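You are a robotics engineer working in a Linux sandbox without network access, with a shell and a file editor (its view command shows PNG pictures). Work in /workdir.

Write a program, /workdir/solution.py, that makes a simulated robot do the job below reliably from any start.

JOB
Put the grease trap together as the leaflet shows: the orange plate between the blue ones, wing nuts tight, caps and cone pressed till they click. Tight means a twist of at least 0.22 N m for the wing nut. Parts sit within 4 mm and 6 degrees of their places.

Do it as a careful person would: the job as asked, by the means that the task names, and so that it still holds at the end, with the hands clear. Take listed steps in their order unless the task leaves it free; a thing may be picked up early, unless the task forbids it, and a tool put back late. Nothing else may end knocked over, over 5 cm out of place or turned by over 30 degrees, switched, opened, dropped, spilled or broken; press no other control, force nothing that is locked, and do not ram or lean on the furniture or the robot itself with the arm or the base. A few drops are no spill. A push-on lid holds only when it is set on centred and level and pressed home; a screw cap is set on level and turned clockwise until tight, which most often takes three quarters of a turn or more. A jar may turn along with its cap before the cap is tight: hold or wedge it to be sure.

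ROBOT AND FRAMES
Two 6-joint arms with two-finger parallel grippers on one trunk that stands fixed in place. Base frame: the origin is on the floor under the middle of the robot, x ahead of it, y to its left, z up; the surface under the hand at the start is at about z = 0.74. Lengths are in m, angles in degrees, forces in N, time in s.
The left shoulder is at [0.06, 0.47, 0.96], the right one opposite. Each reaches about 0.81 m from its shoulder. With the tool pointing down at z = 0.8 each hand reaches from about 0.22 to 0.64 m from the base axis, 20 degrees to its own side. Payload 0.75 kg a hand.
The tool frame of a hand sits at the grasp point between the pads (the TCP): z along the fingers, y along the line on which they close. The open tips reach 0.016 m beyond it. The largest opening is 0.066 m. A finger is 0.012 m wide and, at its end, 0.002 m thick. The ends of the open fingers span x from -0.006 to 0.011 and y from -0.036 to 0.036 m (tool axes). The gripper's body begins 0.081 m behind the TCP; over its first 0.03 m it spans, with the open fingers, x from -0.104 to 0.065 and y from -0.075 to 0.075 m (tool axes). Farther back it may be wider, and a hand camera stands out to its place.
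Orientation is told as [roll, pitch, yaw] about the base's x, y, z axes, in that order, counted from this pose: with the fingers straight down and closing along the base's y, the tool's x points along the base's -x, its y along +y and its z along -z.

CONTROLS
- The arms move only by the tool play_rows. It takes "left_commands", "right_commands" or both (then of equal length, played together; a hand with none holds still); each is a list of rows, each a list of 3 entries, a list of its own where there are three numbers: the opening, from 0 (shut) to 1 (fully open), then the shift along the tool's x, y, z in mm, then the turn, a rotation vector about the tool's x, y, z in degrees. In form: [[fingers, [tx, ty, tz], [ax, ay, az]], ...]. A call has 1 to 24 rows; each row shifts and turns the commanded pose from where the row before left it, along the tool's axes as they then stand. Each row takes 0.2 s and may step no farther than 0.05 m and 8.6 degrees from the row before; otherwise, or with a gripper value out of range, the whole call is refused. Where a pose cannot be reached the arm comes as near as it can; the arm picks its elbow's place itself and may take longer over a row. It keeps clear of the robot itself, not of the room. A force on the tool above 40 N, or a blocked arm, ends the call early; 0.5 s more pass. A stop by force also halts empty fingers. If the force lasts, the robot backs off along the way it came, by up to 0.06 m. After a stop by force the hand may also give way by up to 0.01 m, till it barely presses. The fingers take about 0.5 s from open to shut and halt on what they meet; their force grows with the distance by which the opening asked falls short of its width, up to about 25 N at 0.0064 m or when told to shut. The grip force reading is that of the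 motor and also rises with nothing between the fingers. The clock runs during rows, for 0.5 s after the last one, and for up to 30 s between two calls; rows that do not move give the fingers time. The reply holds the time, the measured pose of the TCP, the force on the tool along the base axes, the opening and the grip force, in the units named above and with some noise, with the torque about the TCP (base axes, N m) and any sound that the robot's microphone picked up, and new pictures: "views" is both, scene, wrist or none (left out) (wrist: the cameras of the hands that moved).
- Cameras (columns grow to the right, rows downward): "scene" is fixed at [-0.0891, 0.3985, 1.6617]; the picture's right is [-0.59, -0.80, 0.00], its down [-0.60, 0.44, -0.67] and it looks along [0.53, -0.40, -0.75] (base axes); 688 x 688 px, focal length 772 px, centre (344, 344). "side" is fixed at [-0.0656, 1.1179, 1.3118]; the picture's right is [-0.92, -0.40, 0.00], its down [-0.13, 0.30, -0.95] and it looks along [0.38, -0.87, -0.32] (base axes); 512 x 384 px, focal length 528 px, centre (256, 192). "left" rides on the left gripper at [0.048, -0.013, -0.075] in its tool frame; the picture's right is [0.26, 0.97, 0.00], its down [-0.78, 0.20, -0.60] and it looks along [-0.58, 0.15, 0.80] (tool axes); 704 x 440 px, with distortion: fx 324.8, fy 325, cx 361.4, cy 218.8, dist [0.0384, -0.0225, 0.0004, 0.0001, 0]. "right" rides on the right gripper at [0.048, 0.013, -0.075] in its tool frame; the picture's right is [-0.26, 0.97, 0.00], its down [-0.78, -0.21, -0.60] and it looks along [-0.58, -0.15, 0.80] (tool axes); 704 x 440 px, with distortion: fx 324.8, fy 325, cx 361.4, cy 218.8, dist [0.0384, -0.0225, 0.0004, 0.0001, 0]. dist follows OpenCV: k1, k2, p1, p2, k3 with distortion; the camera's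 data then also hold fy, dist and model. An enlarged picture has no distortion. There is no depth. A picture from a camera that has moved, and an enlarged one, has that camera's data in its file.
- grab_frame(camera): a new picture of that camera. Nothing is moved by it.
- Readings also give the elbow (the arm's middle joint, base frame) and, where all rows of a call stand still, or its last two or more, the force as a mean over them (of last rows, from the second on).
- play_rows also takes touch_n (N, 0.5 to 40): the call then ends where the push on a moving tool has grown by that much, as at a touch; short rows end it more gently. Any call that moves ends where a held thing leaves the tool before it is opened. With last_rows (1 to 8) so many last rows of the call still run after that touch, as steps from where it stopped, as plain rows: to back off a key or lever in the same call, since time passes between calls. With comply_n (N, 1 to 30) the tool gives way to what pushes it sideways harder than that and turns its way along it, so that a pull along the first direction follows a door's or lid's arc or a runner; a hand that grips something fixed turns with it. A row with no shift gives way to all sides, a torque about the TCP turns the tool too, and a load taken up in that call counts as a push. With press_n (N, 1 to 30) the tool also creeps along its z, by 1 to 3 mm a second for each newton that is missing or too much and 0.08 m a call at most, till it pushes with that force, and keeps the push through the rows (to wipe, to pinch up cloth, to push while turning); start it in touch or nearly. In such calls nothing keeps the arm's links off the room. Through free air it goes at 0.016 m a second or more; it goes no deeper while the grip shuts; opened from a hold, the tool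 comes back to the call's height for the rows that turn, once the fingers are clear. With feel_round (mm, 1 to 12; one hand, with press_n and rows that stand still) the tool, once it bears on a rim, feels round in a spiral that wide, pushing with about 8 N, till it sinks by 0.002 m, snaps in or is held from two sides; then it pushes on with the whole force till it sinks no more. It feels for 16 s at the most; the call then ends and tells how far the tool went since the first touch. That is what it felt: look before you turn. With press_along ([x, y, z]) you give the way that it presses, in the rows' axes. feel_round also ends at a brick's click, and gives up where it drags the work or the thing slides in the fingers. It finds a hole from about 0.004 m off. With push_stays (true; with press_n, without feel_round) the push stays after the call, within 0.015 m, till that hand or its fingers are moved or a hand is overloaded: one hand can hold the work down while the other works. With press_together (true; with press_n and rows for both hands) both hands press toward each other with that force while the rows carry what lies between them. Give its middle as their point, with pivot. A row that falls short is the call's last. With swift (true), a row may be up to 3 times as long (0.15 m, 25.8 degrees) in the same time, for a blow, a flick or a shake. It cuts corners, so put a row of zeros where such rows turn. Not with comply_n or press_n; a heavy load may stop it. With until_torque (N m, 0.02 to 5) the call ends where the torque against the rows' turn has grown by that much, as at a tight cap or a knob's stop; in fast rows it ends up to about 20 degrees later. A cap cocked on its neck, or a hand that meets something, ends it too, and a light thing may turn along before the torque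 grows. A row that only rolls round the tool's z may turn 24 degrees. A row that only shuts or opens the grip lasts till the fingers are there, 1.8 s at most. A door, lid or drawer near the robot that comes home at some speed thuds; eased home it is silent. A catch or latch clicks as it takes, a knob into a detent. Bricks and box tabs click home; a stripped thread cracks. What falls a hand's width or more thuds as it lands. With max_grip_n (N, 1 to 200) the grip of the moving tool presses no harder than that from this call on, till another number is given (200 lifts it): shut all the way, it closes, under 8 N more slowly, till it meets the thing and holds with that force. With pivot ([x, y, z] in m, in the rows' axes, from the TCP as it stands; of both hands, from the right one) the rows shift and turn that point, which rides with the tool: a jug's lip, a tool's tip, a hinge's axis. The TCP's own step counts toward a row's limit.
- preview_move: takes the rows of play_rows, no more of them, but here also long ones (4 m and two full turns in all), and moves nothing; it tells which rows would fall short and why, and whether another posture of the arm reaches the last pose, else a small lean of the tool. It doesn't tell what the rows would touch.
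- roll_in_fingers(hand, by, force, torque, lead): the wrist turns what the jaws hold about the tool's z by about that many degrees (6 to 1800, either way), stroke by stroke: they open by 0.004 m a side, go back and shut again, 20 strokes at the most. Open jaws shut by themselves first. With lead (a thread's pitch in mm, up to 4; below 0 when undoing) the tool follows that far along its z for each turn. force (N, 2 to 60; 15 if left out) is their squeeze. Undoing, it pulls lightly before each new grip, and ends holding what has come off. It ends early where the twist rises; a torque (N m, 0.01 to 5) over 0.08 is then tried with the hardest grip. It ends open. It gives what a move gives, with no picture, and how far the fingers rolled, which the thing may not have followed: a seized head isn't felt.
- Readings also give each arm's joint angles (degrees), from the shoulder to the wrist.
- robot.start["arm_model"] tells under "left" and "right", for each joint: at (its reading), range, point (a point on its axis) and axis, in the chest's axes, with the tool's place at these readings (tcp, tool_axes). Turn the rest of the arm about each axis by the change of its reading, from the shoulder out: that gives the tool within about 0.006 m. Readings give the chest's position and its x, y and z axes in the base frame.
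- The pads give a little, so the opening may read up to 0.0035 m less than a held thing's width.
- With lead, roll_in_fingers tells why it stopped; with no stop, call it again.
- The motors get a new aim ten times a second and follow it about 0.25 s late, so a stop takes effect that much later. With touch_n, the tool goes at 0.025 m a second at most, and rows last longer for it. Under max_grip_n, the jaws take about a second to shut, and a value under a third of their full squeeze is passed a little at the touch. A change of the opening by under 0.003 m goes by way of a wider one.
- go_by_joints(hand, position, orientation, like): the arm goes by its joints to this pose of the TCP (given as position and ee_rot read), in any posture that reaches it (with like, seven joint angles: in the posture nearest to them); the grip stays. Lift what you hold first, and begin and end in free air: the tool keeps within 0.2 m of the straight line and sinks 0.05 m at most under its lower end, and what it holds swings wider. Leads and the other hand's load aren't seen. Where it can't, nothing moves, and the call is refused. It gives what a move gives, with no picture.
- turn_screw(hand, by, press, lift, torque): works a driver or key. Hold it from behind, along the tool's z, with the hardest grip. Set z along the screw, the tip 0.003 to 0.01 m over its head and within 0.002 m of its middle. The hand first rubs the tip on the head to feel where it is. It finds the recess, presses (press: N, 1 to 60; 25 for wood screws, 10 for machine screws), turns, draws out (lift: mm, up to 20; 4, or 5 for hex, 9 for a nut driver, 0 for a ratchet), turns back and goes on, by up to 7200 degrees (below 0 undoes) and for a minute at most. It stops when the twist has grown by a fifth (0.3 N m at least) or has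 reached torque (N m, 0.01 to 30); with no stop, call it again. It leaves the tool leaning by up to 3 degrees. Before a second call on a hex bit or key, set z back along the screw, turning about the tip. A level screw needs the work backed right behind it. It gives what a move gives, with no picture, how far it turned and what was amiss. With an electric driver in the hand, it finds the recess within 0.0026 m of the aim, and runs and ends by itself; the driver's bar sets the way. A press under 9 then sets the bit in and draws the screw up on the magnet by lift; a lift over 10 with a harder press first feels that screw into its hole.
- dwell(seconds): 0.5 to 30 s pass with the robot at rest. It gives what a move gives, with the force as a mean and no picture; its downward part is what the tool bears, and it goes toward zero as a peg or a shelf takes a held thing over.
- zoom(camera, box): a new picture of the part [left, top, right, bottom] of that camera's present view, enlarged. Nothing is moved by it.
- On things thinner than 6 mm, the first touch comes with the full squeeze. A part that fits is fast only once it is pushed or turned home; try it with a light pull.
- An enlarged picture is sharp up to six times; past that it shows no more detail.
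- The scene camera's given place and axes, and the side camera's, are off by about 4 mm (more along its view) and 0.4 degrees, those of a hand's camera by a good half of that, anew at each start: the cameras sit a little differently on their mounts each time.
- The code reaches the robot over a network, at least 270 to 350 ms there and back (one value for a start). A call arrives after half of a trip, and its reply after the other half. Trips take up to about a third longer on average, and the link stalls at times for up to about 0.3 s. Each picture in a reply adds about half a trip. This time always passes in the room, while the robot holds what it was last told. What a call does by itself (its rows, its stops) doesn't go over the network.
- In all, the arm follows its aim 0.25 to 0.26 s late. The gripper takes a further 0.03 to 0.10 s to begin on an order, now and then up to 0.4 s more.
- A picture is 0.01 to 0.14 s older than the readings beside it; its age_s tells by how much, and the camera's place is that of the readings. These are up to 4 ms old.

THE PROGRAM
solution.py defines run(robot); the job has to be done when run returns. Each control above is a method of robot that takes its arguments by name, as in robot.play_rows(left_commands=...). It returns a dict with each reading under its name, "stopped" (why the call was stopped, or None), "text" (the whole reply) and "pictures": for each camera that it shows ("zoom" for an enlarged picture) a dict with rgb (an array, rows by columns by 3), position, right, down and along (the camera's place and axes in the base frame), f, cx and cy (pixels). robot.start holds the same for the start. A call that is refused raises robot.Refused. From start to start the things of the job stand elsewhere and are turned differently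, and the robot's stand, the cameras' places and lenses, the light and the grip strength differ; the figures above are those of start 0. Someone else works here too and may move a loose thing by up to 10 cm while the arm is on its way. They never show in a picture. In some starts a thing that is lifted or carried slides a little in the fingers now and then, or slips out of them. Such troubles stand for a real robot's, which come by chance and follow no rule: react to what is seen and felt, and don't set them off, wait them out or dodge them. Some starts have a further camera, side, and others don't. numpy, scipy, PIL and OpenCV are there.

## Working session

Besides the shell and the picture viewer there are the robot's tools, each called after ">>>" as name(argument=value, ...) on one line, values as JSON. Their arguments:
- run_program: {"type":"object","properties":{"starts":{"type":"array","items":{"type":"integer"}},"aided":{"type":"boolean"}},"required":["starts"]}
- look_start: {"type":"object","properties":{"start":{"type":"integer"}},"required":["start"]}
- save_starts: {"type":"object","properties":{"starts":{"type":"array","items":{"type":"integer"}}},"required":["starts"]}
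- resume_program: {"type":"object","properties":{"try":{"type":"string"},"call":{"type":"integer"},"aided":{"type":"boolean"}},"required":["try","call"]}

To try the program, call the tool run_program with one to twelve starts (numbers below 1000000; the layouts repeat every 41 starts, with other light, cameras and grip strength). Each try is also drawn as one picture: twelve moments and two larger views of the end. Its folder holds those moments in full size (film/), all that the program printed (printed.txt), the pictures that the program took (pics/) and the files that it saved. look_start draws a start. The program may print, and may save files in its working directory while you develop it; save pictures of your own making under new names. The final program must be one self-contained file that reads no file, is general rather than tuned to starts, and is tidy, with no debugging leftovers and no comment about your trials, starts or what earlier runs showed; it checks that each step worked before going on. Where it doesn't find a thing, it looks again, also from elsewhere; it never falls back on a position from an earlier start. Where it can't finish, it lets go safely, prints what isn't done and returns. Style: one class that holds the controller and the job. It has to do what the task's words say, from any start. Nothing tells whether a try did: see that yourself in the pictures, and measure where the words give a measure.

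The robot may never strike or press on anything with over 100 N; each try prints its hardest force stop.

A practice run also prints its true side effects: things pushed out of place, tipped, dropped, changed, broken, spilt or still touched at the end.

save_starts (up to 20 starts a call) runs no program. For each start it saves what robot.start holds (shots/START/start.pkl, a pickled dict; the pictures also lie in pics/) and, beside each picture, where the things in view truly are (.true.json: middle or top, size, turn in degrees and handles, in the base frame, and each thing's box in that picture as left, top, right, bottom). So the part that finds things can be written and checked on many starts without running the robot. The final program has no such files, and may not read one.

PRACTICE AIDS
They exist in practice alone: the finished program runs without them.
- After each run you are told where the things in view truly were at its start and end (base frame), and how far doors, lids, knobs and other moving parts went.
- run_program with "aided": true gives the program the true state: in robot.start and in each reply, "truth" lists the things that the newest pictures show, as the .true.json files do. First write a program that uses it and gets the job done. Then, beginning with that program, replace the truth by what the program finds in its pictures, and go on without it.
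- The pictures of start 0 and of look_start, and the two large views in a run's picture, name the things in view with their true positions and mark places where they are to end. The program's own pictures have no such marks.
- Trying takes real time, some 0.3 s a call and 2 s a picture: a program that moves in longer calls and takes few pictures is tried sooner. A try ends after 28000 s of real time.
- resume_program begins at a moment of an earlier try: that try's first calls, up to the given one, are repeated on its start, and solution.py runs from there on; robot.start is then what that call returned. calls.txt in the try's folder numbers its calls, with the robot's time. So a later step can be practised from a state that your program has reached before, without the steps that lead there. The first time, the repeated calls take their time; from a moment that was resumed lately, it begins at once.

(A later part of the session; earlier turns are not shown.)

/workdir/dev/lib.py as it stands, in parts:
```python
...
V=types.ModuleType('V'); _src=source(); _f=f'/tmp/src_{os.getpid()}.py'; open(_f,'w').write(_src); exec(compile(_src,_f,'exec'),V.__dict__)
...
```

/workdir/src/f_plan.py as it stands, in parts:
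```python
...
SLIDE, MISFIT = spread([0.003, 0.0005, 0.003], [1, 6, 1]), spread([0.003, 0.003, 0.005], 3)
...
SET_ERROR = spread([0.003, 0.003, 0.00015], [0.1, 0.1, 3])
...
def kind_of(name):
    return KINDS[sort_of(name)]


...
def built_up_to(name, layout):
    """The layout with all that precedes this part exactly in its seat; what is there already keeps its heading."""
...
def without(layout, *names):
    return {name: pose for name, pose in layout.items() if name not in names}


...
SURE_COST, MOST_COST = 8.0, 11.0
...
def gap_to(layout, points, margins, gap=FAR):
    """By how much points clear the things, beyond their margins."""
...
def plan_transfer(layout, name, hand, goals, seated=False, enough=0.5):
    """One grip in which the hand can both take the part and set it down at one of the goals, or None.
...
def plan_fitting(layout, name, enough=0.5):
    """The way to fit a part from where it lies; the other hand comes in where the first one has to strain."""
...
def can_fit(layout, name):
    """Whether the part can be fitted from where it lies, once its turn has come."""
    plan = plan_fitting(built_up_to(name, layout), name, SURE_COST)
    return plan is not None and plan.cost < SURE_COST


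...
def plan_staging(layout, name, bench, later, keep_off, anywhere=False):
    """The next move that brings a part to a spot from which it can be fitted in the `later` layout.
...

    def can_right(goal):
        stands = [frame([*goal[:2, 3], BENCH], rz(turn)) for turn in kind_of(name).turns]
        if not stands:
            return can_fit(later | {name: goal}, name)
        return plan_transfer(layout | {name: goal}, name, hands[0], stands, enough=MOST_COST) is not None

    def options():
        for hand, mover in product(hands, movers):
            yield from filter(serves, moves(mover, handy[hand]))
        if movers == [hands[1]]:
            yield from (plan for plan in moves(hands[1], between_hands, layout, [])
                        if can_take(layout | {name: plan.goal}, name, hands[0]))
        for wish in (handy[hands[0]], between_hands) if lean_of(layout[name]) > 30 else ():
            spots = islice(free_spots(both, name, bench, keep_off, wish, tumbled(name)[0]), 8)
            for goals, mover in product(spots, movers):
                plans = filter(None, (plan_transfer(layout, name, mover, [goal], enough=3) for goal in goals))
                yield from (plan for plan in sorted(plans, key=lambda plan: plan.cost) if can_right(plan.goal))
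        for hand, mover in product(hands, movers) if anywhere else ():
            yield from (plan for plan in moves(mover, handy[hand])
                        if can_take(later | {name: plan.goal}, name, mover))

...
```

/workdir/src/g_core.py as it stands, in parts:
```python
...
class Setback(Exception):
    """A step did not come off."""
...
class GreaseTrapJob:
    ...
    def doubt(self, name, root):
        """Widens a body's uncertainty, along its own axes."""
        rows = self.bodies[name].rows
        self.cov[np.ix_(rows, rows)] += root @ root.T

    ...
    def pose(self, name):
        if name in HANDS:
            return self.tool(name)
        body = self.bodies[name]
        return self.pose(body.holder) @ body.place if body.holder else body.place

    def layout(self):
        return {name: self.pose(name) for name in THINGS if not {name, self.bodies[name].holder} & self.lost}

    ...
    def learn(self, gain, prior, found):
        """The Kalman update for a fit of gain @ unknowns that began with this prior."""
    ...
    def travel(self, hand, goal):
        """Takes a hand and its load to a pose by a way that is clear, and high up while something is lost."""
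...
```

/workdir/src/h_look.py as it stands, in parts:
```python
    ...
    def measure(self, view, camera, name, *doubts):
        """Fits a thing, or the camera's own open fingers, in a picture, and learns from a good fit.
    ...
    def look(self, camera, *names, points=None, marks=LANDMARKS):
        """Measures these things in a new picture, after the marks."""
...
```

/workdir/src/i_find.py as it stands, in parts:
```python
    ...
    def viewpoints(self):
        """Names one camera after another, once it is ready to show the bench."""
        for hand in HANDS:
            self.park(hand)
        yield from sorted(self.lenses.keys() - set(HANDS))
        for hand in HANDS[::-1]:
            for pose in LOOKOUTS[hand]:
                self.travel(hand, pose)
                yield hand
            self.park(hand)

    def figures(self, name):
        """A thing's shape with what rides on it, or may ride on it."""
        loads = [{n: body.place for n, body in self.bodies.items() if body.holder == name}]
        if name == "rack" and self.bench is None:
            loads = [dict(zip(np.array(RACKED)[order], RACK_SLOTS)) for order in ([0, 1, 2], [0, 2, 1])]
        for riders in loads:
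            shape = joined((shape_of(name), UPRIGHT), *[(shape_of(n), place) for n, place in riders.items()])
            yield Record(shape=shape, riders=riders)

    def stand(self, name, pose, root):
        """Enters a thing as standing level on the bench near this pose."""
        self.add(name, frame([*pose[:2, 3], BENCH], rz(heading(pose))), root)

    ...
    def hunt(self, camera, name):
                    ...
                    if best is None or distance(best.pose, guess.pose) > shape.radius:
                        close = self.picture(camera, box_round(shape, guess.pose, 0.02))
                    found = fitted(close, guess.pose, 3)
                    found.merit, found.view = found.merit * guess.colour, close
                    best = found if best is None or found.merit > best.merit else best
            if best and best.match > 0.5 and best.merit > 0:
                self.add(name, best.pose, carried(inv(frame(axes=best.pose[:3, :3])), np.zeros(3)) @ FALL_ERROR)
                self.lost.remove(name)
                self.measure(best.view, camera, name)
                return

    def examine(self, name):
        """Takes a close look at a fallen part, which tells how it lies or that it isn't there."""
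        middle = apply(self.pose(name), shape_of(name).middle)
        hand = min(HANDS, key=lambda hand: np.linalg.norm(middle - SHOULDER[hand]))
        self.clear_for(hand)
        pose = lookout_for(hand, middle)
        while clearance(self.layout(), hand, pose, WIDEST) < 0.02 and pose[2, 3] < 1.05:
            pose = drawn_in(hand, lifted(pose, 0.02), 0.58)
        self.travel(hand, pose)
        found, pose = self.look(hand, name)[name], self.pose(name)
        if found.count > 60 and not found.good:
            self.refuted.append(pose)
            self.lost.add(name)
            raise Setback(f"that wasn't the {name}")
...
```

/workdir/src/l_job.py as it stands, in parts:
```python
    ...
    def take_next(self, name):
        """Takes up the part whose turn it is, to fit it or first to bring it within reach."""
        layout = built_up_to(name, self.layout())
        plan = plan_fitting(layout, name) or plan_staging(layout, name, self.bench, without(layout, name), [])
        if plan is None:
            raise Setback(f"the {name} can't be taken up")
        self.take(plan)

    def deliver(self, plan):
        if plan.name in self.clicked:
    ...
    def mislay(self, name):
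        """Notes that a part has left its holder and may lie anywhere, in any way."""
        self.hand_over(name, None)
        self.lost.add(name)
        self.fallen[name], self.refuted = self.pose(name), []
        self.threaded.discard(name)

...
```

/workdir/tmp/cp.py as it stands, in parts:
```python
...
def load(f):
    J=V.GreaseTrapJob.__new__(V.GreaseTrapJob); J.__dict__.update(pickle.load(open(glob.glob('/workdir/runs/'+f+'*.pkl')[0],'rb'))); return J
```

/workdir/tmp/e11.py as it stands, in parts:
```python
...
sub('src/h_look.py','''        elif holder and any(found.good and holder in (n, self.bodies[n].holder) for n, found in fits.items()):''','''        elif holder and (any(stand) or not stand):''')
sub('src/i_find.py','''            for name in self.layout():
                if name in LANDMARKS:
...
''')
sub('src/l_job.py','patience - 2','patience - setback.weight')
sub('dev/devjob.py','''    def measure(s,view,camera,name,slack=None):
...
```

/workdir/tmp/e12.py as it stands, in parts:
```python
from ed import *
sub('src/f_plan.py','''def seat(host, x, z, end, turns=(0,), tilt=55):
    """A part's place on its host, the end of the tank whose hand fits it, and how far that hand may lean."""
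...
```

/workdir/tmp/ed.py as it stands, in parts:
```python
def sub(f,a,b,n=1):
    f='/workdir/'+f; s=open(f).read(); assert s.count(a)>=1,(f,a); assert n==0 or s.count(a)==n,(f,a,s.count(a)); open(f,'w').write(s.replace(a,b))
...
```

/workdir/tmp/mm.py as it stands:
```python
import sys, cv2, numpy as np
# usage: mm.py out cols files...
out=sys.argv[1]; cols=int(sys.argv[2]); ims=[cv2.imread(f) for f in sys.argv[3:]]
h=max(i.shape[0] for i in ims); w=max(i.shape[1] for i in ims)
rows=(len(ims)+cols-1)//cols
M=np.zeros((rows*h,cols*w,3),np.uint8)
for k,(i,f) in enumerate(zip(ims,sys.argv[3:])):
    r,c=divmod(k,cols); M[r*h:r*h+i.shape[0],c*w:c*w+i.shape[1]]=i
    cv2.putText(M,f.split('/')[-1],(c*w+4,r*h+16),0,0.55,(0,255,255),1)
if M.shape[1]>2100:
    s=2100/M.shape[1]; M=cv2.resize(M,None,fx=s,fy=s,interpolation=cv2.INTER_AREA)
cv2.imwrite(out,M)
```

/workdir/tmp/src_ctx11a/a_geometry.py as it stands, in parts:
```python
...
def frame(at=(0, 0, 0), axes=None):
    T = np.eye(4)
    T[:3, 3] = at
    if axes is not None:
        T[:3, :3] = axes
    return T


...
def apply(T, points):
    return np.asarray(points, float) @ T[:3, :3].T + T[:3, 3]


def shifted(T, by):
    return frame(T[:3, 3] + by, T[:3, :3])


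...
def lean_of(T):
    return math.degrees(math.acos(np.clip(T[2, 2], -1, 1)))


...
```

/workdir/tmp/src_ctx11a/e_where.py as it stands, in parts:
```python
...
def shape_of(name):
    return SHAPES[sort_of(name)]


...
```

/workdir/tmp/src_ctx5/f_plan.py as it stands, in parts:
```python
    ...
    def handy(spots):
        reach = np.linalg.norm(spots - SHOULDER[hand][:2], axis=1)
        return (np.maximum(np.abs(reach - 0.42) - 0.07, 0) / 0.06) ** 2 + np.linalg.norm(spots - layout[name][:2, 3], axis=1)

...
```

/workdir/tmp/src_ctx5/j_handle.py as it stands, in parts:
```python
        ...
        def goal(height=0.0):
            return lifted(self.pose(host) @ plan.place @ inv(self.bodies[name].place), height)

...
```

```bash
cd /workdir; cut -c1-200 runs/040_start68/log.txt | sed -n 1,70p; ls runs/040_start68; cat tmp/cp.py
```

```text
[355 t617 r1] TAKE pipe left tilt 28 cost 4.8
[357 t626 r10]  drive l 32 to [0.48 0.26 0.88] miss [-0.54 -0.7   4.66] [-0.1 -0.2 -0.2] F [ 1.2 -0.4  3.2] op 65.7 {'rest': 2}
[358 t626 r12] picture v070_left.jpg
[358 t626 r12]    rack       ok  m0.77 n708 s1 step [ 0.59 -1.21 -0.14] [-0.07 -0.11 -0.05] | est-true [4.32 0.82 0.4 ] yaw -0 lean 0.1/0
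[358 t626 r12]    pipe       ok  m0.68 n228 s3 step [ 0.61  0.54 -0.55] [ 0.15  0.   -0.01] | est-true [ 3.82 -0.11  0.46] yaw -4 lean 0.0/0
[359 t628 r14]  drive l  4 to [0.48 0.26 0.85] miss [ 0.12 -0.86 -0.89] [-0.1 -0.2 -0.5] F [ 2.1 -1.1  2.5] op 49.4 
[360 t630 r15]  drive l  2 to [0.48 0.26 0.83] miss [1.16 0.15 1.37] [ 0.  -0.1  0.1] F [ 1.5 -0.5  3.1] op 49.4 
[361 t631 r17]  drive l  1 to [0.48 0.26 0.83] miss [0.85 0.73 0.69] [ 0.1 -0.2  0.1] F [ 1.1 -0.3  3.8] op 49.4 
[362 t632 r18]  drive l  1 to [0.48 0.26 0.83] miss [ 0.71 -0.08  0.76] [ 0.  -0.4 -0.4] F [-0.4  0.9  2.8] op 49.4 
[363 t633 r20]  opening 0 [30.3]
[364 t635 r23]  drive l  4 to [0.49 0.26 0.86] miss [-0.5   0.46 -1.7 ] [ 0.2  0.2 -0.1] F [ 1.2 -0.6 -5.7] op 0.1 {'rest': 2}
[365 t635 r24] picture v071_left.jpg
[365 t635 r24]    rack       ok  m0.78 n727 s0 step [ 0.56 -0.23  0.23] [-0.   -0.05  0.01] | est-true [4.02 0.51 0.43] yaw -0 lean 0.1/0
[365 t635 r24]    pipe       BAD m0.11 n304 s12 step [-0.6   5.37  2.07] [-4.84 -3.38 -0.06] | est-true [-40.1   -0.07  52.6 ] yaw 62 lean 0.5/87
[366 t637 r26]   !! play_rows stopped in row 1 (left hand): the held thing left the tool; the commanded pose is now the measured one {}
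[366 t637 r26] SETBACK the part has slipped out of the fingers
[367 t638 r28] CHECKPOINT setback
[367 t638 r28] RECOVER
[370 t642 r31]  drive l  1 to [0.48 0.26 0.86] miss [-0.3   0.61 -0.5 ] [-0.1  0.3  0.4] F [-0.9 -0.9 -1.4] op 0.1 {'free': False}
[371 t643 r32]  opening 8.1 [7.9]
[372 t645 r34]  drive l  5 to [0.48 0.26 0.89] miss [-0.7   0.96 -1.27] [0.2 0.1 0.2] F [ 2.3 -0.5 -5.3] op 7.9 
[373 t647 r36]  drive l  3 to [0.48 0.26 0.92] miss [0.5  0.53 0.48] [ 0.3  0.3 -0.1] F [ 0.7 -0.4 -5.1] op 65.8 {'rest': 2}
[373 t647 r36] FIND {'pipe'}
[375 t657 r46]  drive l 37 to [0.14 0.65 0.96] miss [ 1.62 -1.21  1.04] [ 0.7 -1.  -0.2] F [0.3 0.  4. ] op 65.8 {'rest': 2}
[376 t657 r48] picture v072_scene.jpg
[376 t657 r48]    tank       ok  m0.75 n488 s2 step [ 0.51  0.21 -0.22] [ 0.05 -0.01  0.18] 
[376 t657 r48]    rack       ok  m0.67 n330 s4 step [-0.06 -0.87 -0.05] [-0.   -0.01 -0.12] 
[376 t657 r48]    lid        ok  m0.79 n242 s2 step [ 0.24  0.21 -0.03] [-0.05  0.05  0.02] | est-true [ 2.95 -0.29  0.28] yaw 0 lean 0.1/0
[377 t657 r50] picture v073_scene.jpg
[378 t657 r54] picture v074_scene.jpg
[379 t657 r55] picture v075_scene.jpg
[380 t657 r57] picture v076_scene.jpg
[380 t657 r57]    pipe       ok  m0.75 n183 s0 step [-0.37  0.11  0.59] [ 0.14  0.11 -0.01] | est-true [ 13.26  -3.16 -14.48] yaw 69 lean 84.8/87
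[382 t669 r64]  drive l 30 to [0.48 0.28 0.9 ] miss [-0.41  0.94 -5.73] [0.2 0.4 0.3] F [-8.1  3.4  0. ] op 65.8 {'rest': 2}
[383 t669 r66] picture v077_left.jpg
[383 t669 r66]    rack       ok  m0.75 n716 s0 step [ 0.05 -0.44 -0.13] [ 0.01 -0.05 -0.06] | est-true [3.82 0.02 0.45] yaw -0 lean 0.1/0
[383 t669 r66]    pipe       ok  m0.55 n157 s23 step [-3.46  2.3   6.32] [-3.47  0.42 -0.69] | est-true [10.01 -1.8  -8.65] yaw 37 lean 85.3/87
[383 t669 r66] SETBACK the pipe can't be taken up
[384 t671 r68] CHECKPOINT setback
[384 t671 r68] RECOVER
[385 t672 r69]  drive l  1 to [0.48 0.28 0.89] miss [-0.1  0.   0.1] [-0. -0.  0.] F [-4.3  0.9 -1.7] op 65.8 {'free': False}
[386 t673 r70]  opening 73.8 [65.8]
[387 t675 r72]  drive l  5 to [0.48 0.28 0.92] miss [-0.53 -0.54 -2.34] [0.2 0.5 0.1] F [ 1.9 -1.2 -5.9] op 65.8 
[388 t677 r74]  drive l  3 to [0.48 0.28 0.94] miss [-0.17 -0.36 -0.46] [-0.1  0.  -0.1] F [ 1.7 -0.9 -4.2] op 65.8 {'rest': 2}
[388 t677 r74] SETBACK the pipe can't be taken up
[389 t679 r76] CHECKPOINT setback
[389 t679 r76] RECOVER
[389 t679 r76] SETBACK the pipe can't be taken up
[390 t680 r77] CHECKPOINT setback
[390 t680 r77] RECOVER
[390 t680 r77] SETBACK the pipe can't be taken up
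[391 t682 r79] CHECKPOINT setback
[391 t682 r79] RECOVER
[391 t682 r79] SETBACK the pipe can't be taken up
[392 t683 r80] CHECKPOINT setback
[392 t683 r80] RECOVER
[392 t683 r80] SETBACK the pipe can't be taken up
[393 t684 r82] CHECKPOINT setback
[393 t684 r82] RECOVER
[393 t684 r82] SETBACK the pipe can't be taken up
[394 t686 r83] CHECKPOINT setback
[394 t686 r83] RECOVER
[394 t686 r84] SETBACK the pipe can't be taken up
[395 t688 r85] CHECKPOINT setback
[395 t688 r85] RECOVER
[395 t688 r85] SETBACK the pipe can't be taken up
[396 t689 r87] CHECKPOINT setback
[396 t689 r87] RECOVER
[398 t697 r96]  drive l 30 to [0.14 0.65 0.96] miss [ 0.42 -0.01  3.1 ] [ 0.9 -0.5 -0.4] F [2.1 3.5 2.8] op 65.8 {'rest': 2}
calls.txt
cp_367_t638.5_setback.json
cp_367_t638.5_setback.pkl
cp_384_t671.0_setback.json
cp_384_t671.0_setback.pkl
cp_389_t678.6_setback.json
cp_389_t678.6_setback.pkl
cp_390_t680.1_setback.json
cp_390_t680.1_setback.pkl
cp_391_t681.6_setback.json
cp_391_t681.6_setback.pkl
cp_392_t683.0_setback.json
cp_392_t683.0_setback.pkl
cp_393_t684.5_setback.json
cp_393_t684.5_setback.pkl
cp_394_t686.1_setback.json
cp_394_t686.1_setback.pkl
cp_395_t687.6_setback.json
cp_395_t687.6_setback.pkl
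cp_396_t689.1_setback.json
cp_396_t689.1_setback.pkl
film
film.png
log.txt
pics
printed.txt
solution.py
v070_left.jpg
v071_left.jpg
v072_scene.jpg
v073_scene.jpg
v074_scene.jpg
v075_scene.jpg
v076_scene.jpg
v077_left.jpg
views.pkl
import sys; sys.path.insert(0,'/workdir/dev'); sys.path.insert(0,'/workdir/tmp')
from lib import *
import lays
def load(f):
    J=V.GreaseTrapJob.__new__(V.GreaseTrapJob); J.__dict__.update(pickle.load(open(glob.glob('/workdir/runs/'+f+'*.pkl')[0],'rb'))); return J
```

View /workdir/runs/040_start68/film.png

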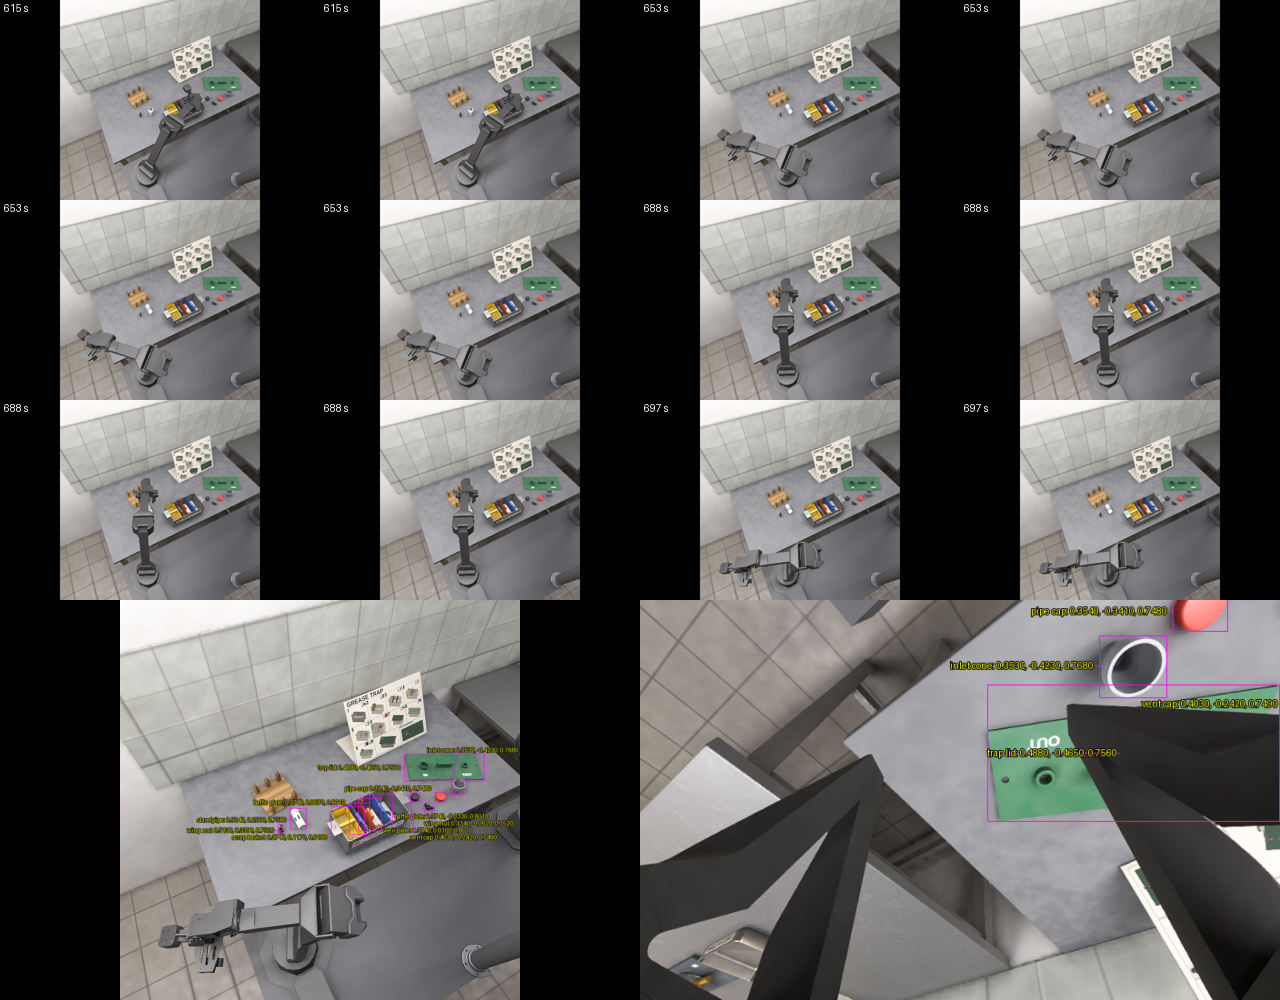

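```bash
cd /workdir; python tmp/mm.py tmp/m.jpg 2 runs/040_start68/v076_scene.jpg runs/040_start68/v077_left.jpg; sed -n 60,189p src/e_where.py
```

```text
    mask[2:-2, 2:-2] = view.blind[2:-2, 2:-2] > 0
    return mask


def paint_tables(view, paints):
    """How well each pixel suits each of these paints, judged against the colour of the bench."""
    colour = colours(view.smooth)
    spots = area_grid(np.array([[0.3, -0.55], [0.7, 0.55]]), 0.01)
    bench = sample(view, colour, spots)[~sample(view, unseen(view), spots)]
    bench = bench[np.linalg.norm(bench[:, 1:], axis=1) < 0.25]
    colour = colour - (np.median(bench, 0) if len(bench) > 20 else colours(PAINTS[NOTHING]))
    tables = np.zeros((len(PAINTS), *view.blind.shape), np.float32)
    for paint in paints:
        light, *tint = colours(PAINTS[paint]) - colours(PAINTS[NOTHING])
        depth = np.linalg.norm(tint)
        share = np.clip(colour[..., 1:] @ tint / (depth ** 2 + 1e-6), 0.55, 1.5)[..., None]
        table = np.exp(-np.sum((colour[..., 1:] - share * tint) ** 2, -1) / (0.09 + 0.15 * depth) ** 2)
        if depth < 0.2 and abs(light) > 0.3:
            table *= np.clip(colour[..., 0] / (0.35 * light) * 0.8 + 0.2, 0, 1)
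        tables[paint] = np.where(unseen(view), 0.4, table)
    return tables


def likeness(view, tables, shape, pose, others):
    """How well the picture's colours suit a shape where the other things leave it in sight."""
    points = shape.cloud[::len(shape.cloud) // 150 + 1]
    pixels = project(view, apply(pose, shape.middle + 0.9 * (points - shape.middle)))
    pixels = pixels[((pixels > 0) & (pixels < view.size - 1)).all(1)]
    hit = cast(view, [(shape, pose), *others], pixels)
    column, row = pixels[hit.body == 0].astype(int).T
    return tables[hit.paint[hit.body == 0], row, column].sum() / (len(row) + 10)


def edge_tables(view, tolerance):
    """For eight directions, how much of an edge runs across each within so many pixels of each pixel."""
    colour = colours(view.smooth).astype(np.float32)
    gx, gy = (cv2.Sobel(colour, cv2.CV_32F, *order, scale=0.25) for order in ((1, 0), (0, 1)))
    straight, slanted = np.sum(gx * gx - gy * gy, -1), np.sum(2 * gx * gy, -1)
    power = np.hypot(straight, slanted)
    steepness, angle = np.sqrt(power), np.arctan2(slanted, straight)
    ridge = steepness > 0.75 * cv2.dilate(steepness, np.ones((3, 3)))
    strength = ridge * power / (power + 0.06 ** 2)
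    disc = cv2.getStructuringElement(cv2.MORPH_ELLIPSE, (2 * tolerance + 1,) * 2)
    tables = np.array([cv2.GaussianBlur(cv2.dilate(strength * np.maximum(np.cos(angle - k * np.pi / 4), 0) ** 2, disc),
                                        (0, 0), 0.4 * tolerance) for k in range(8)])
    return np.where(unseen(view), 0.2, tables - 0.35 * np.roll(tables, 4, 0)).astype(np.float32)


def template(shape, pose, eye, edges=70, patches=24):
    """Edge points with their directions and surface points with their paints, as seen from an eye on the x axis."""
    middle = apply(pose, shape.middle)
    along = (middle - eye) / np.linalg.norm(middle - eye)
    view = Record(pose=frame(eye, np.c_[[0, 1, 0], np.cross(along, [0, 1, 0]), along]), centre=np.full(2, 150.0),
                  f=min(np.linalg.norm(middle - eye) * 230 / np.linalg.norm(shape.high - shape.low), 3000),
                  size=np.full(2, 300), blind=np.zeros((300, 300), np.uint8))
    line = contour(view, shape, pose, count=150)
    pick = np.linspace(0, len(line.at) - 1, edges).astype(int)
    tangent = np.diff(apply(pose, shape.points)[line.ends[pick]], axis=1)[:, 0]
    pixels = np.random.default_rng(0).uniform(30, 270, (400, 2))
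    hit = cast(view, [(shape, pose)], pixels)
    rarity = 1 / np.sqrt(np.bincount(hit.paint)[hit.paint])
    chosen = np.argsort(-(hit.body == 0).astype(float) * rarity * np.linspace(1, 0, len(pixels)))[:patches]
    chosen = chosen[hit.body[chosen] == 0]
    rays = np.c_[(pixels[chosen] - view.centre) / view.f, np.ones(len(chosen))]
    return Record(at=line.at[pick], tangent=tangent / np.linalg.norm(tangent, axis=1, keepdims=True),
                  patches=apply(view.pose, rays * hit.depth[chosen, None]), paints=hit.paint[chosen])


def search(view, shape, period, area, rest, count=3):
    """The likeliest poses of a shape that lies on the bench as `rest` says and repeats every `period` degrees."""
    radius = np.linalg.norm(apply(rest, shape.points)[:, :2], axis=1).max()
    step = float(np.clip(0.09 * radius, 0.003, 0.011))
    spots = area_grid(area, step)
    spots = spots[~sample(view, unseen(view), spots + apply(rest, shape.middle) * [0, 0, 1])]
    if not len(spots):
        return []
    toward = view.pose[:3, 3] - spots
    span = np.hypot(toward[:, 0], toward[:, 1])
    depth = np.median(toward @ -view.pose[:3, 2])
    paints = paint_tables(view, np.unique(shape.paints))
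    edges = edge_tables(view, max(int(0.75 * step * view.f / depth), 1))
    facing = (toward[:, 0] + 1j * toward[:, 1]) / span

    def placed(points, which):
        flat = facing[which, None] * (points[:, 0] + 1j * points[:, 1])
        return spots[which, None] + np.stack([flat.real, flat.imag, np.broadcast_to(points[:, 2], flat.shape)], -1)

    def colour_score(pattern, which, every):
        return sample(view, paints, placed(pattern.patches[::every], which), pattern.paints[::every]).mean(1)

    def edge_score(pattern, which, every):
        at = placed(pattern.at[::every], which)
        run = project(view, placed((pattern.at + 0.002 * pattern.tangent)[::every], which)) - project(view, at)
        direction = np.rint(np.arctan2(run[..., 0], -run[..., 1]) * 8 / np.pi).astype(int) % 8
        return sample(view, edges, at, direction).mean(1)

    found = []
    slope = np.arctan2(toward[:, 2], span)
    bands = (slope - slope.min()) // 0.45
    for band in np.unique(bands):
        within = np.flatnonzero(bands == band)
        eye = np.array([np.median(span[within]), 0, toward[0, 2]])
        for turn in np.linspace(0, period, max(int(math.radians(period) * radius / step / 1.5), 1), endpoint=False):
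            pattern = template(shape, frame(axes=rz(turn)) @ rest, eye)
            which = within[colour_score(pattern, within, 5) > 0.3]
            which = which[np.argsort(-edge_score(pattern, which, 6))[:40 + len(which) // 12]]
            score = colour_score(pattern, which, 1) * edge_score(pattern, which, 1)
            found += [(score[k], which[k], turn) for k in np.argsort(-score)[:60] if score[k] > 0.15]
    best = []
    for score, k, turn in sorted(found, reverse=True):
        pose = frame(spots[k], rz(np.degrees(np.angle(facing[k])) + turn)) @ rest
        if len(best) < count and all(distance(pose, other.pose) > 0.6 * radius for other in best):
            best.append(Record(pose=pose, score=score))
    return best


def bench_edge(view, things, area, axis, sense):
    """How far the bench is seen to go on beyond one side of an area on it, and whether it is seen to end there."""
    blot(view, things, 3)
    colour, hidden = colours(view.smooth), unseen(view)
    line = np.full((80, 3), BENCH)
    line[:, 1 - axis] = np.linspace(*area[:, 1 - axis], len(line))
    half = 0.004 * np.eye(3)[axis]
    for edge in area[int(sense > 0), axis] + sense * np.arange(0, 0.3, 0.003):
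        line[:, axis] = edge
        shown = ~(sample(view, hidden, line - half) | sample(view, hidden, line + half))
        change = sample(view, colour, line[shown] + half) - sample(view, colour, line[shown] - half)
        if shown.sum() < 12 or np.linalg.norm(np.median(change, 0)) > 0.08:
            break
    return edge, shown.sum() >= 12
```

View /workdir/tmp/m.jpg

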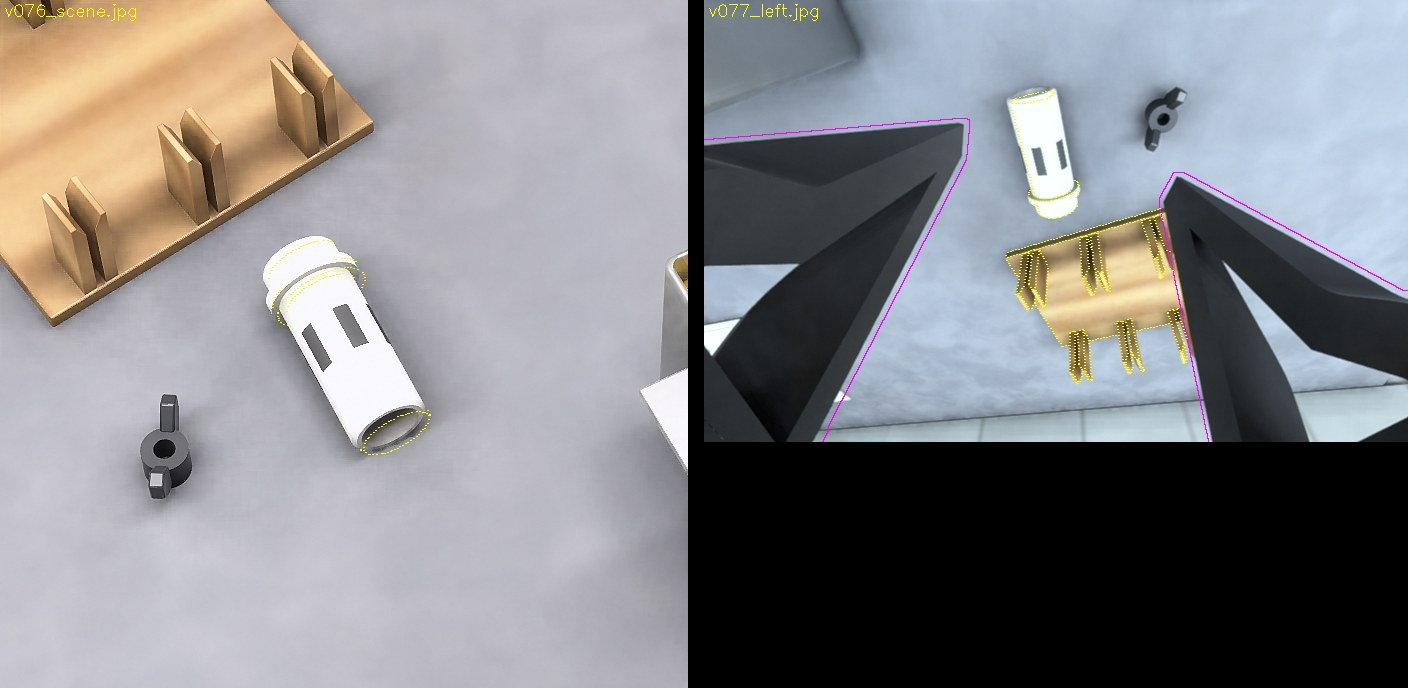

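```bash
cd /workdir/tmp; cat > t30.py <<'EOF'
from cp import *
J=load('040_start68/cp_384_')
P=J.pose('pipe'); sh=V.shape_of('pipe'); print(P.round(3), V.apply(P,sh.points)[:,2].min())
for dx,dz in ((0,0),(-.006,None)):
    Q=P.copy()
    if dz is None: Q=V.shifted(Q,[dx,0,V.BENCH-V.apply(P,sh.points)[:,2].min()])
    L=V.built_up_to('pipe',J.layout()|{'pipe':Q}); t=time.time()
    p=V.plan_fitting(L,'pipe') or V.plan_staging(L,'pipe',J.bench,V.without(L,'pipe'),[])
    print(p and (p.hand,p.cost,p.goal.round(3),p.place is not None),time.time()-t)
EOF
OMP_NUM_THREADS=1 python t30.py
```

```text
[[ 0.08 -0.01  1.    0.49]
 [-0.08  1.    0.02  0.25]
 [-0.99 -0.08  0.08  0.75]
 [ 0.    0.    0.    1.  ]] 0.7305469767395376
None 0.17872238159179688
None 3.449016571044922
```

```bash
cd /workdir/tmp; cat > e13.py <<'EOF'
from ed import *
sub('src/f_plan.py','''    def can_right(goal):
        stands = [frame([*goal[:2, 3], BENCH], rz(turn)) for turn in kind_of(name).turns]
        if not stands:
            return can_fit(later | {name: goal}, name)
        return plan_transfer(layout | {name: goal}, name, hands[0], stands, enough=MOST_COST) is not None
''','''    def can_right(hand, goal):
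        stands = [frame([*goal[:2, 3], BENCH], rz(turn)) for turn in kind_of(name).turns]
        if not stands:
            return can_fit(later | {name: goal}, name)
        return plan_transfer(layout | {name: goal}, name, hand, stands, enough=MOST_COST) is not None
''')
sub('src/f_plan.py','''        for wish in (handy[hands[0]], between_hands) if lean_of(layout[name]) > 30 else ():
''','''        for hand, wish in (*handy.items(), (hands[0], between_hands)) if lean_of(layout[name]) > 30 else ():
''')
sub('src/f_plan.py','if can_right(plan.goal))','if can_right(hand, plan.goal))')
sub('src/i_find.py','''                self.measure(best.view, camera, name)
                return

''','''                self.measure(best.view, camera, name)
                self.ground(name)
                return

    def ground(self, name):
        """Tells the filter that a fallen part touches the bench, unless another thing may be holding it up."""
        cloud = apply(self.pose(name), shape_of(name).cloud)
        low = cloud[cloud[:, 2].argmin()]
        drop = np.array([0, 0, BENCH - low[2]])
        if drop[2] > 0 or (drop[2] > -0.025 and gap_to(without(self.layout(), name), cloud + drop, 0.002) > 0):
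            gain, information = self.gain(name, low), np.diag([0, 0, 1, 0, 0, 0]) / 0.0005 ** 2
            prior = gain @ self.cov @ gain.T + SIGHT_ERROR ** 2
            step = np.linalg.solve(np.linalg.inv(prior) + information, information[:, :3] @ drop)
            self.learn(gain, prior, Record(step=step, information=information))

''')
sub('src/i_find.py','''        self.travel(hand, pose)
        found, pose = self.look(hand, name)[name], self.pose(name)
        if found.count > 60 and not found.good:
            self.refuted.append(pose)
            self.lost.add(name)
            raise Setback(f"that wasn't the {name}")
        if lean_of(pose) < 7 and abs(pose[2, 3] - BENCH) < 0.003:
            self.stand(name, pose, SET_ERROR)
''','''        self.travel(hand, pose)
        self.doubt(name, MISFIT)
        self.ground(name)
        found = self.look(hand, name)[name]
        if found.count > 60 and not found.good:
            self.refuted.append(self.pose(name))
            self.lost.add(name)
            raise Setback(f"that wasn't the {name}")
        self.ground(name)
        if lean_of(self.pose(name)) < 7 and abs(self.pose(name)[2, 3] - BENCH) < 0.003:
            self.stand(name, self.pose(name), SET_ERROR)
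''')
sub('src/l_job.py','''        if plan is None:
            raise Setback(f"the {name} can't be taken up")
''','''        if plan is None:
            if name in self.fallen:
                self.mislay(name)
            raise Setback(f"the {name} can't be taken up")
''')
EOF
python e13.py; OMP_NUM_THREADS=1 python t30.py
```

```text
[[ 0.08 -0.01  1.    0.49]
 [-0.08  1.    0.02  0.25]
 [-0.99 -0.08  0.08  0.75]
 [ 0.    0.    0.    1.  ]] 0.7305469767395376
None 0.25463223457336426
('left', np.float64(1.1553625437548276), array([[ 0.05, -0.5 ,  0.86,  0.46],
       [ 0.03,  0.87,  0.5 ,  0.22],
       [-1.  ,  0.  ,  0.06,  0.76],
       [ 0.  ,  0.  ,  0.  ,  1.  ]]), False) 2.514230966567993
```

```bash
cd /workdir; (OMP_NUM_THREADS=1 P=1 nohup python dev/fake.py 1 0 0.1 > tmp/fk_s1.txt 2>&1 &); head -3 runs/040_start68/calls.txt; sed -n 365,369p runs/040_start68/calls.txt
```

```text
1 0.2 s zoom
2 0.7 s zoom
3 2.0 s go_by_joints
365 635.7 s zoom
366 637.2 s play_rows
367 638.5 s dwell
368 639.6 s go_by_joints
369 640.9 s dwell
```

>>> resume_program(try="040_start68", call=367, aided=true)

```text
start 68: the program ran to its end; ended at 1077 s after 248 calls; force stops 0; side effects: trap lid is still touched; picture: runs/041_start68/film.png
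truly, at the start (base frame, m): baffle plate middle [0.681, 0.292, 0.801], turned -80.0 degrees; weir plate middle [0.672, 0.347, 0.801], turned -80.0 degrees; baffle plate middle [0.691, 0.238, 0.801], turned -80.0 degrees; scrap basket middle [0.354, 0.101, 0.774], turned -101.0 degrees; standpipe middle [0.482, 0.256, 0.782], turned -13.0 degrees; trap lid middle [0.488, -0.465, 0.756], turned -116.0 degrees; pipe cap middle [0.404, -0.042, 0.748], turned 105.0 degrees; wing nut middle [0.336, -0.013, 0.752], turned 162.0 degrees; wing nut middle [0.309, -0.138, 0.752], turned -89.0 degrees; inlet cone middle [0.397, -0.167, 0.768], turned 130.0 degrees; vent cap middle [0.403, -0.242, 0.749], turned 107.0 degrees; grease trap tank middle [0.535, -0.05, 0.808], turned -90.0 degrees
truly, at the end (base frame, m): baffle plate middle [0.374, -0.033, 0.801], turned -89.0 degrees; weir plate middle [0.374, 0.016, 0.801], turned -90.0 degrees; baffle plate middle [0.374, 0.067, 0.801], turned -90.0 degrees; scrap basket middle [0.374, 0.117, 0.818], turned -90.0 degrees; standpipe middle [0.374, -0.076, 0.79], turned -30.0 degrees; trap lid middle [0.372, 0.021, 0.896], turned -89.0 degrees; wing nut middle [0.513, 0.339, 0.752], turned 150.0 degrees; wing nut middle [0.334, -0.262, 0.752], turned -150.0 degrees; inlet cone middle [0.353, -0.423, 0.768], turned 121.0 degrees; vent cap middle [0.403, -0.242, 0.749], turned 107.0 degrees; grease trap tank middle [0.373, 0.021, 0.808], turned -90.0 degrees; slotted drying block middle [0.682, 0.29, 0.767], turned -79.0 degrees
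resuming /workdir/runs/037_start68/cp_413_t734.2_pipe.pkl
Setback: the cap has slid in the fingers
Setback: the part has slipped out of the fingers
```

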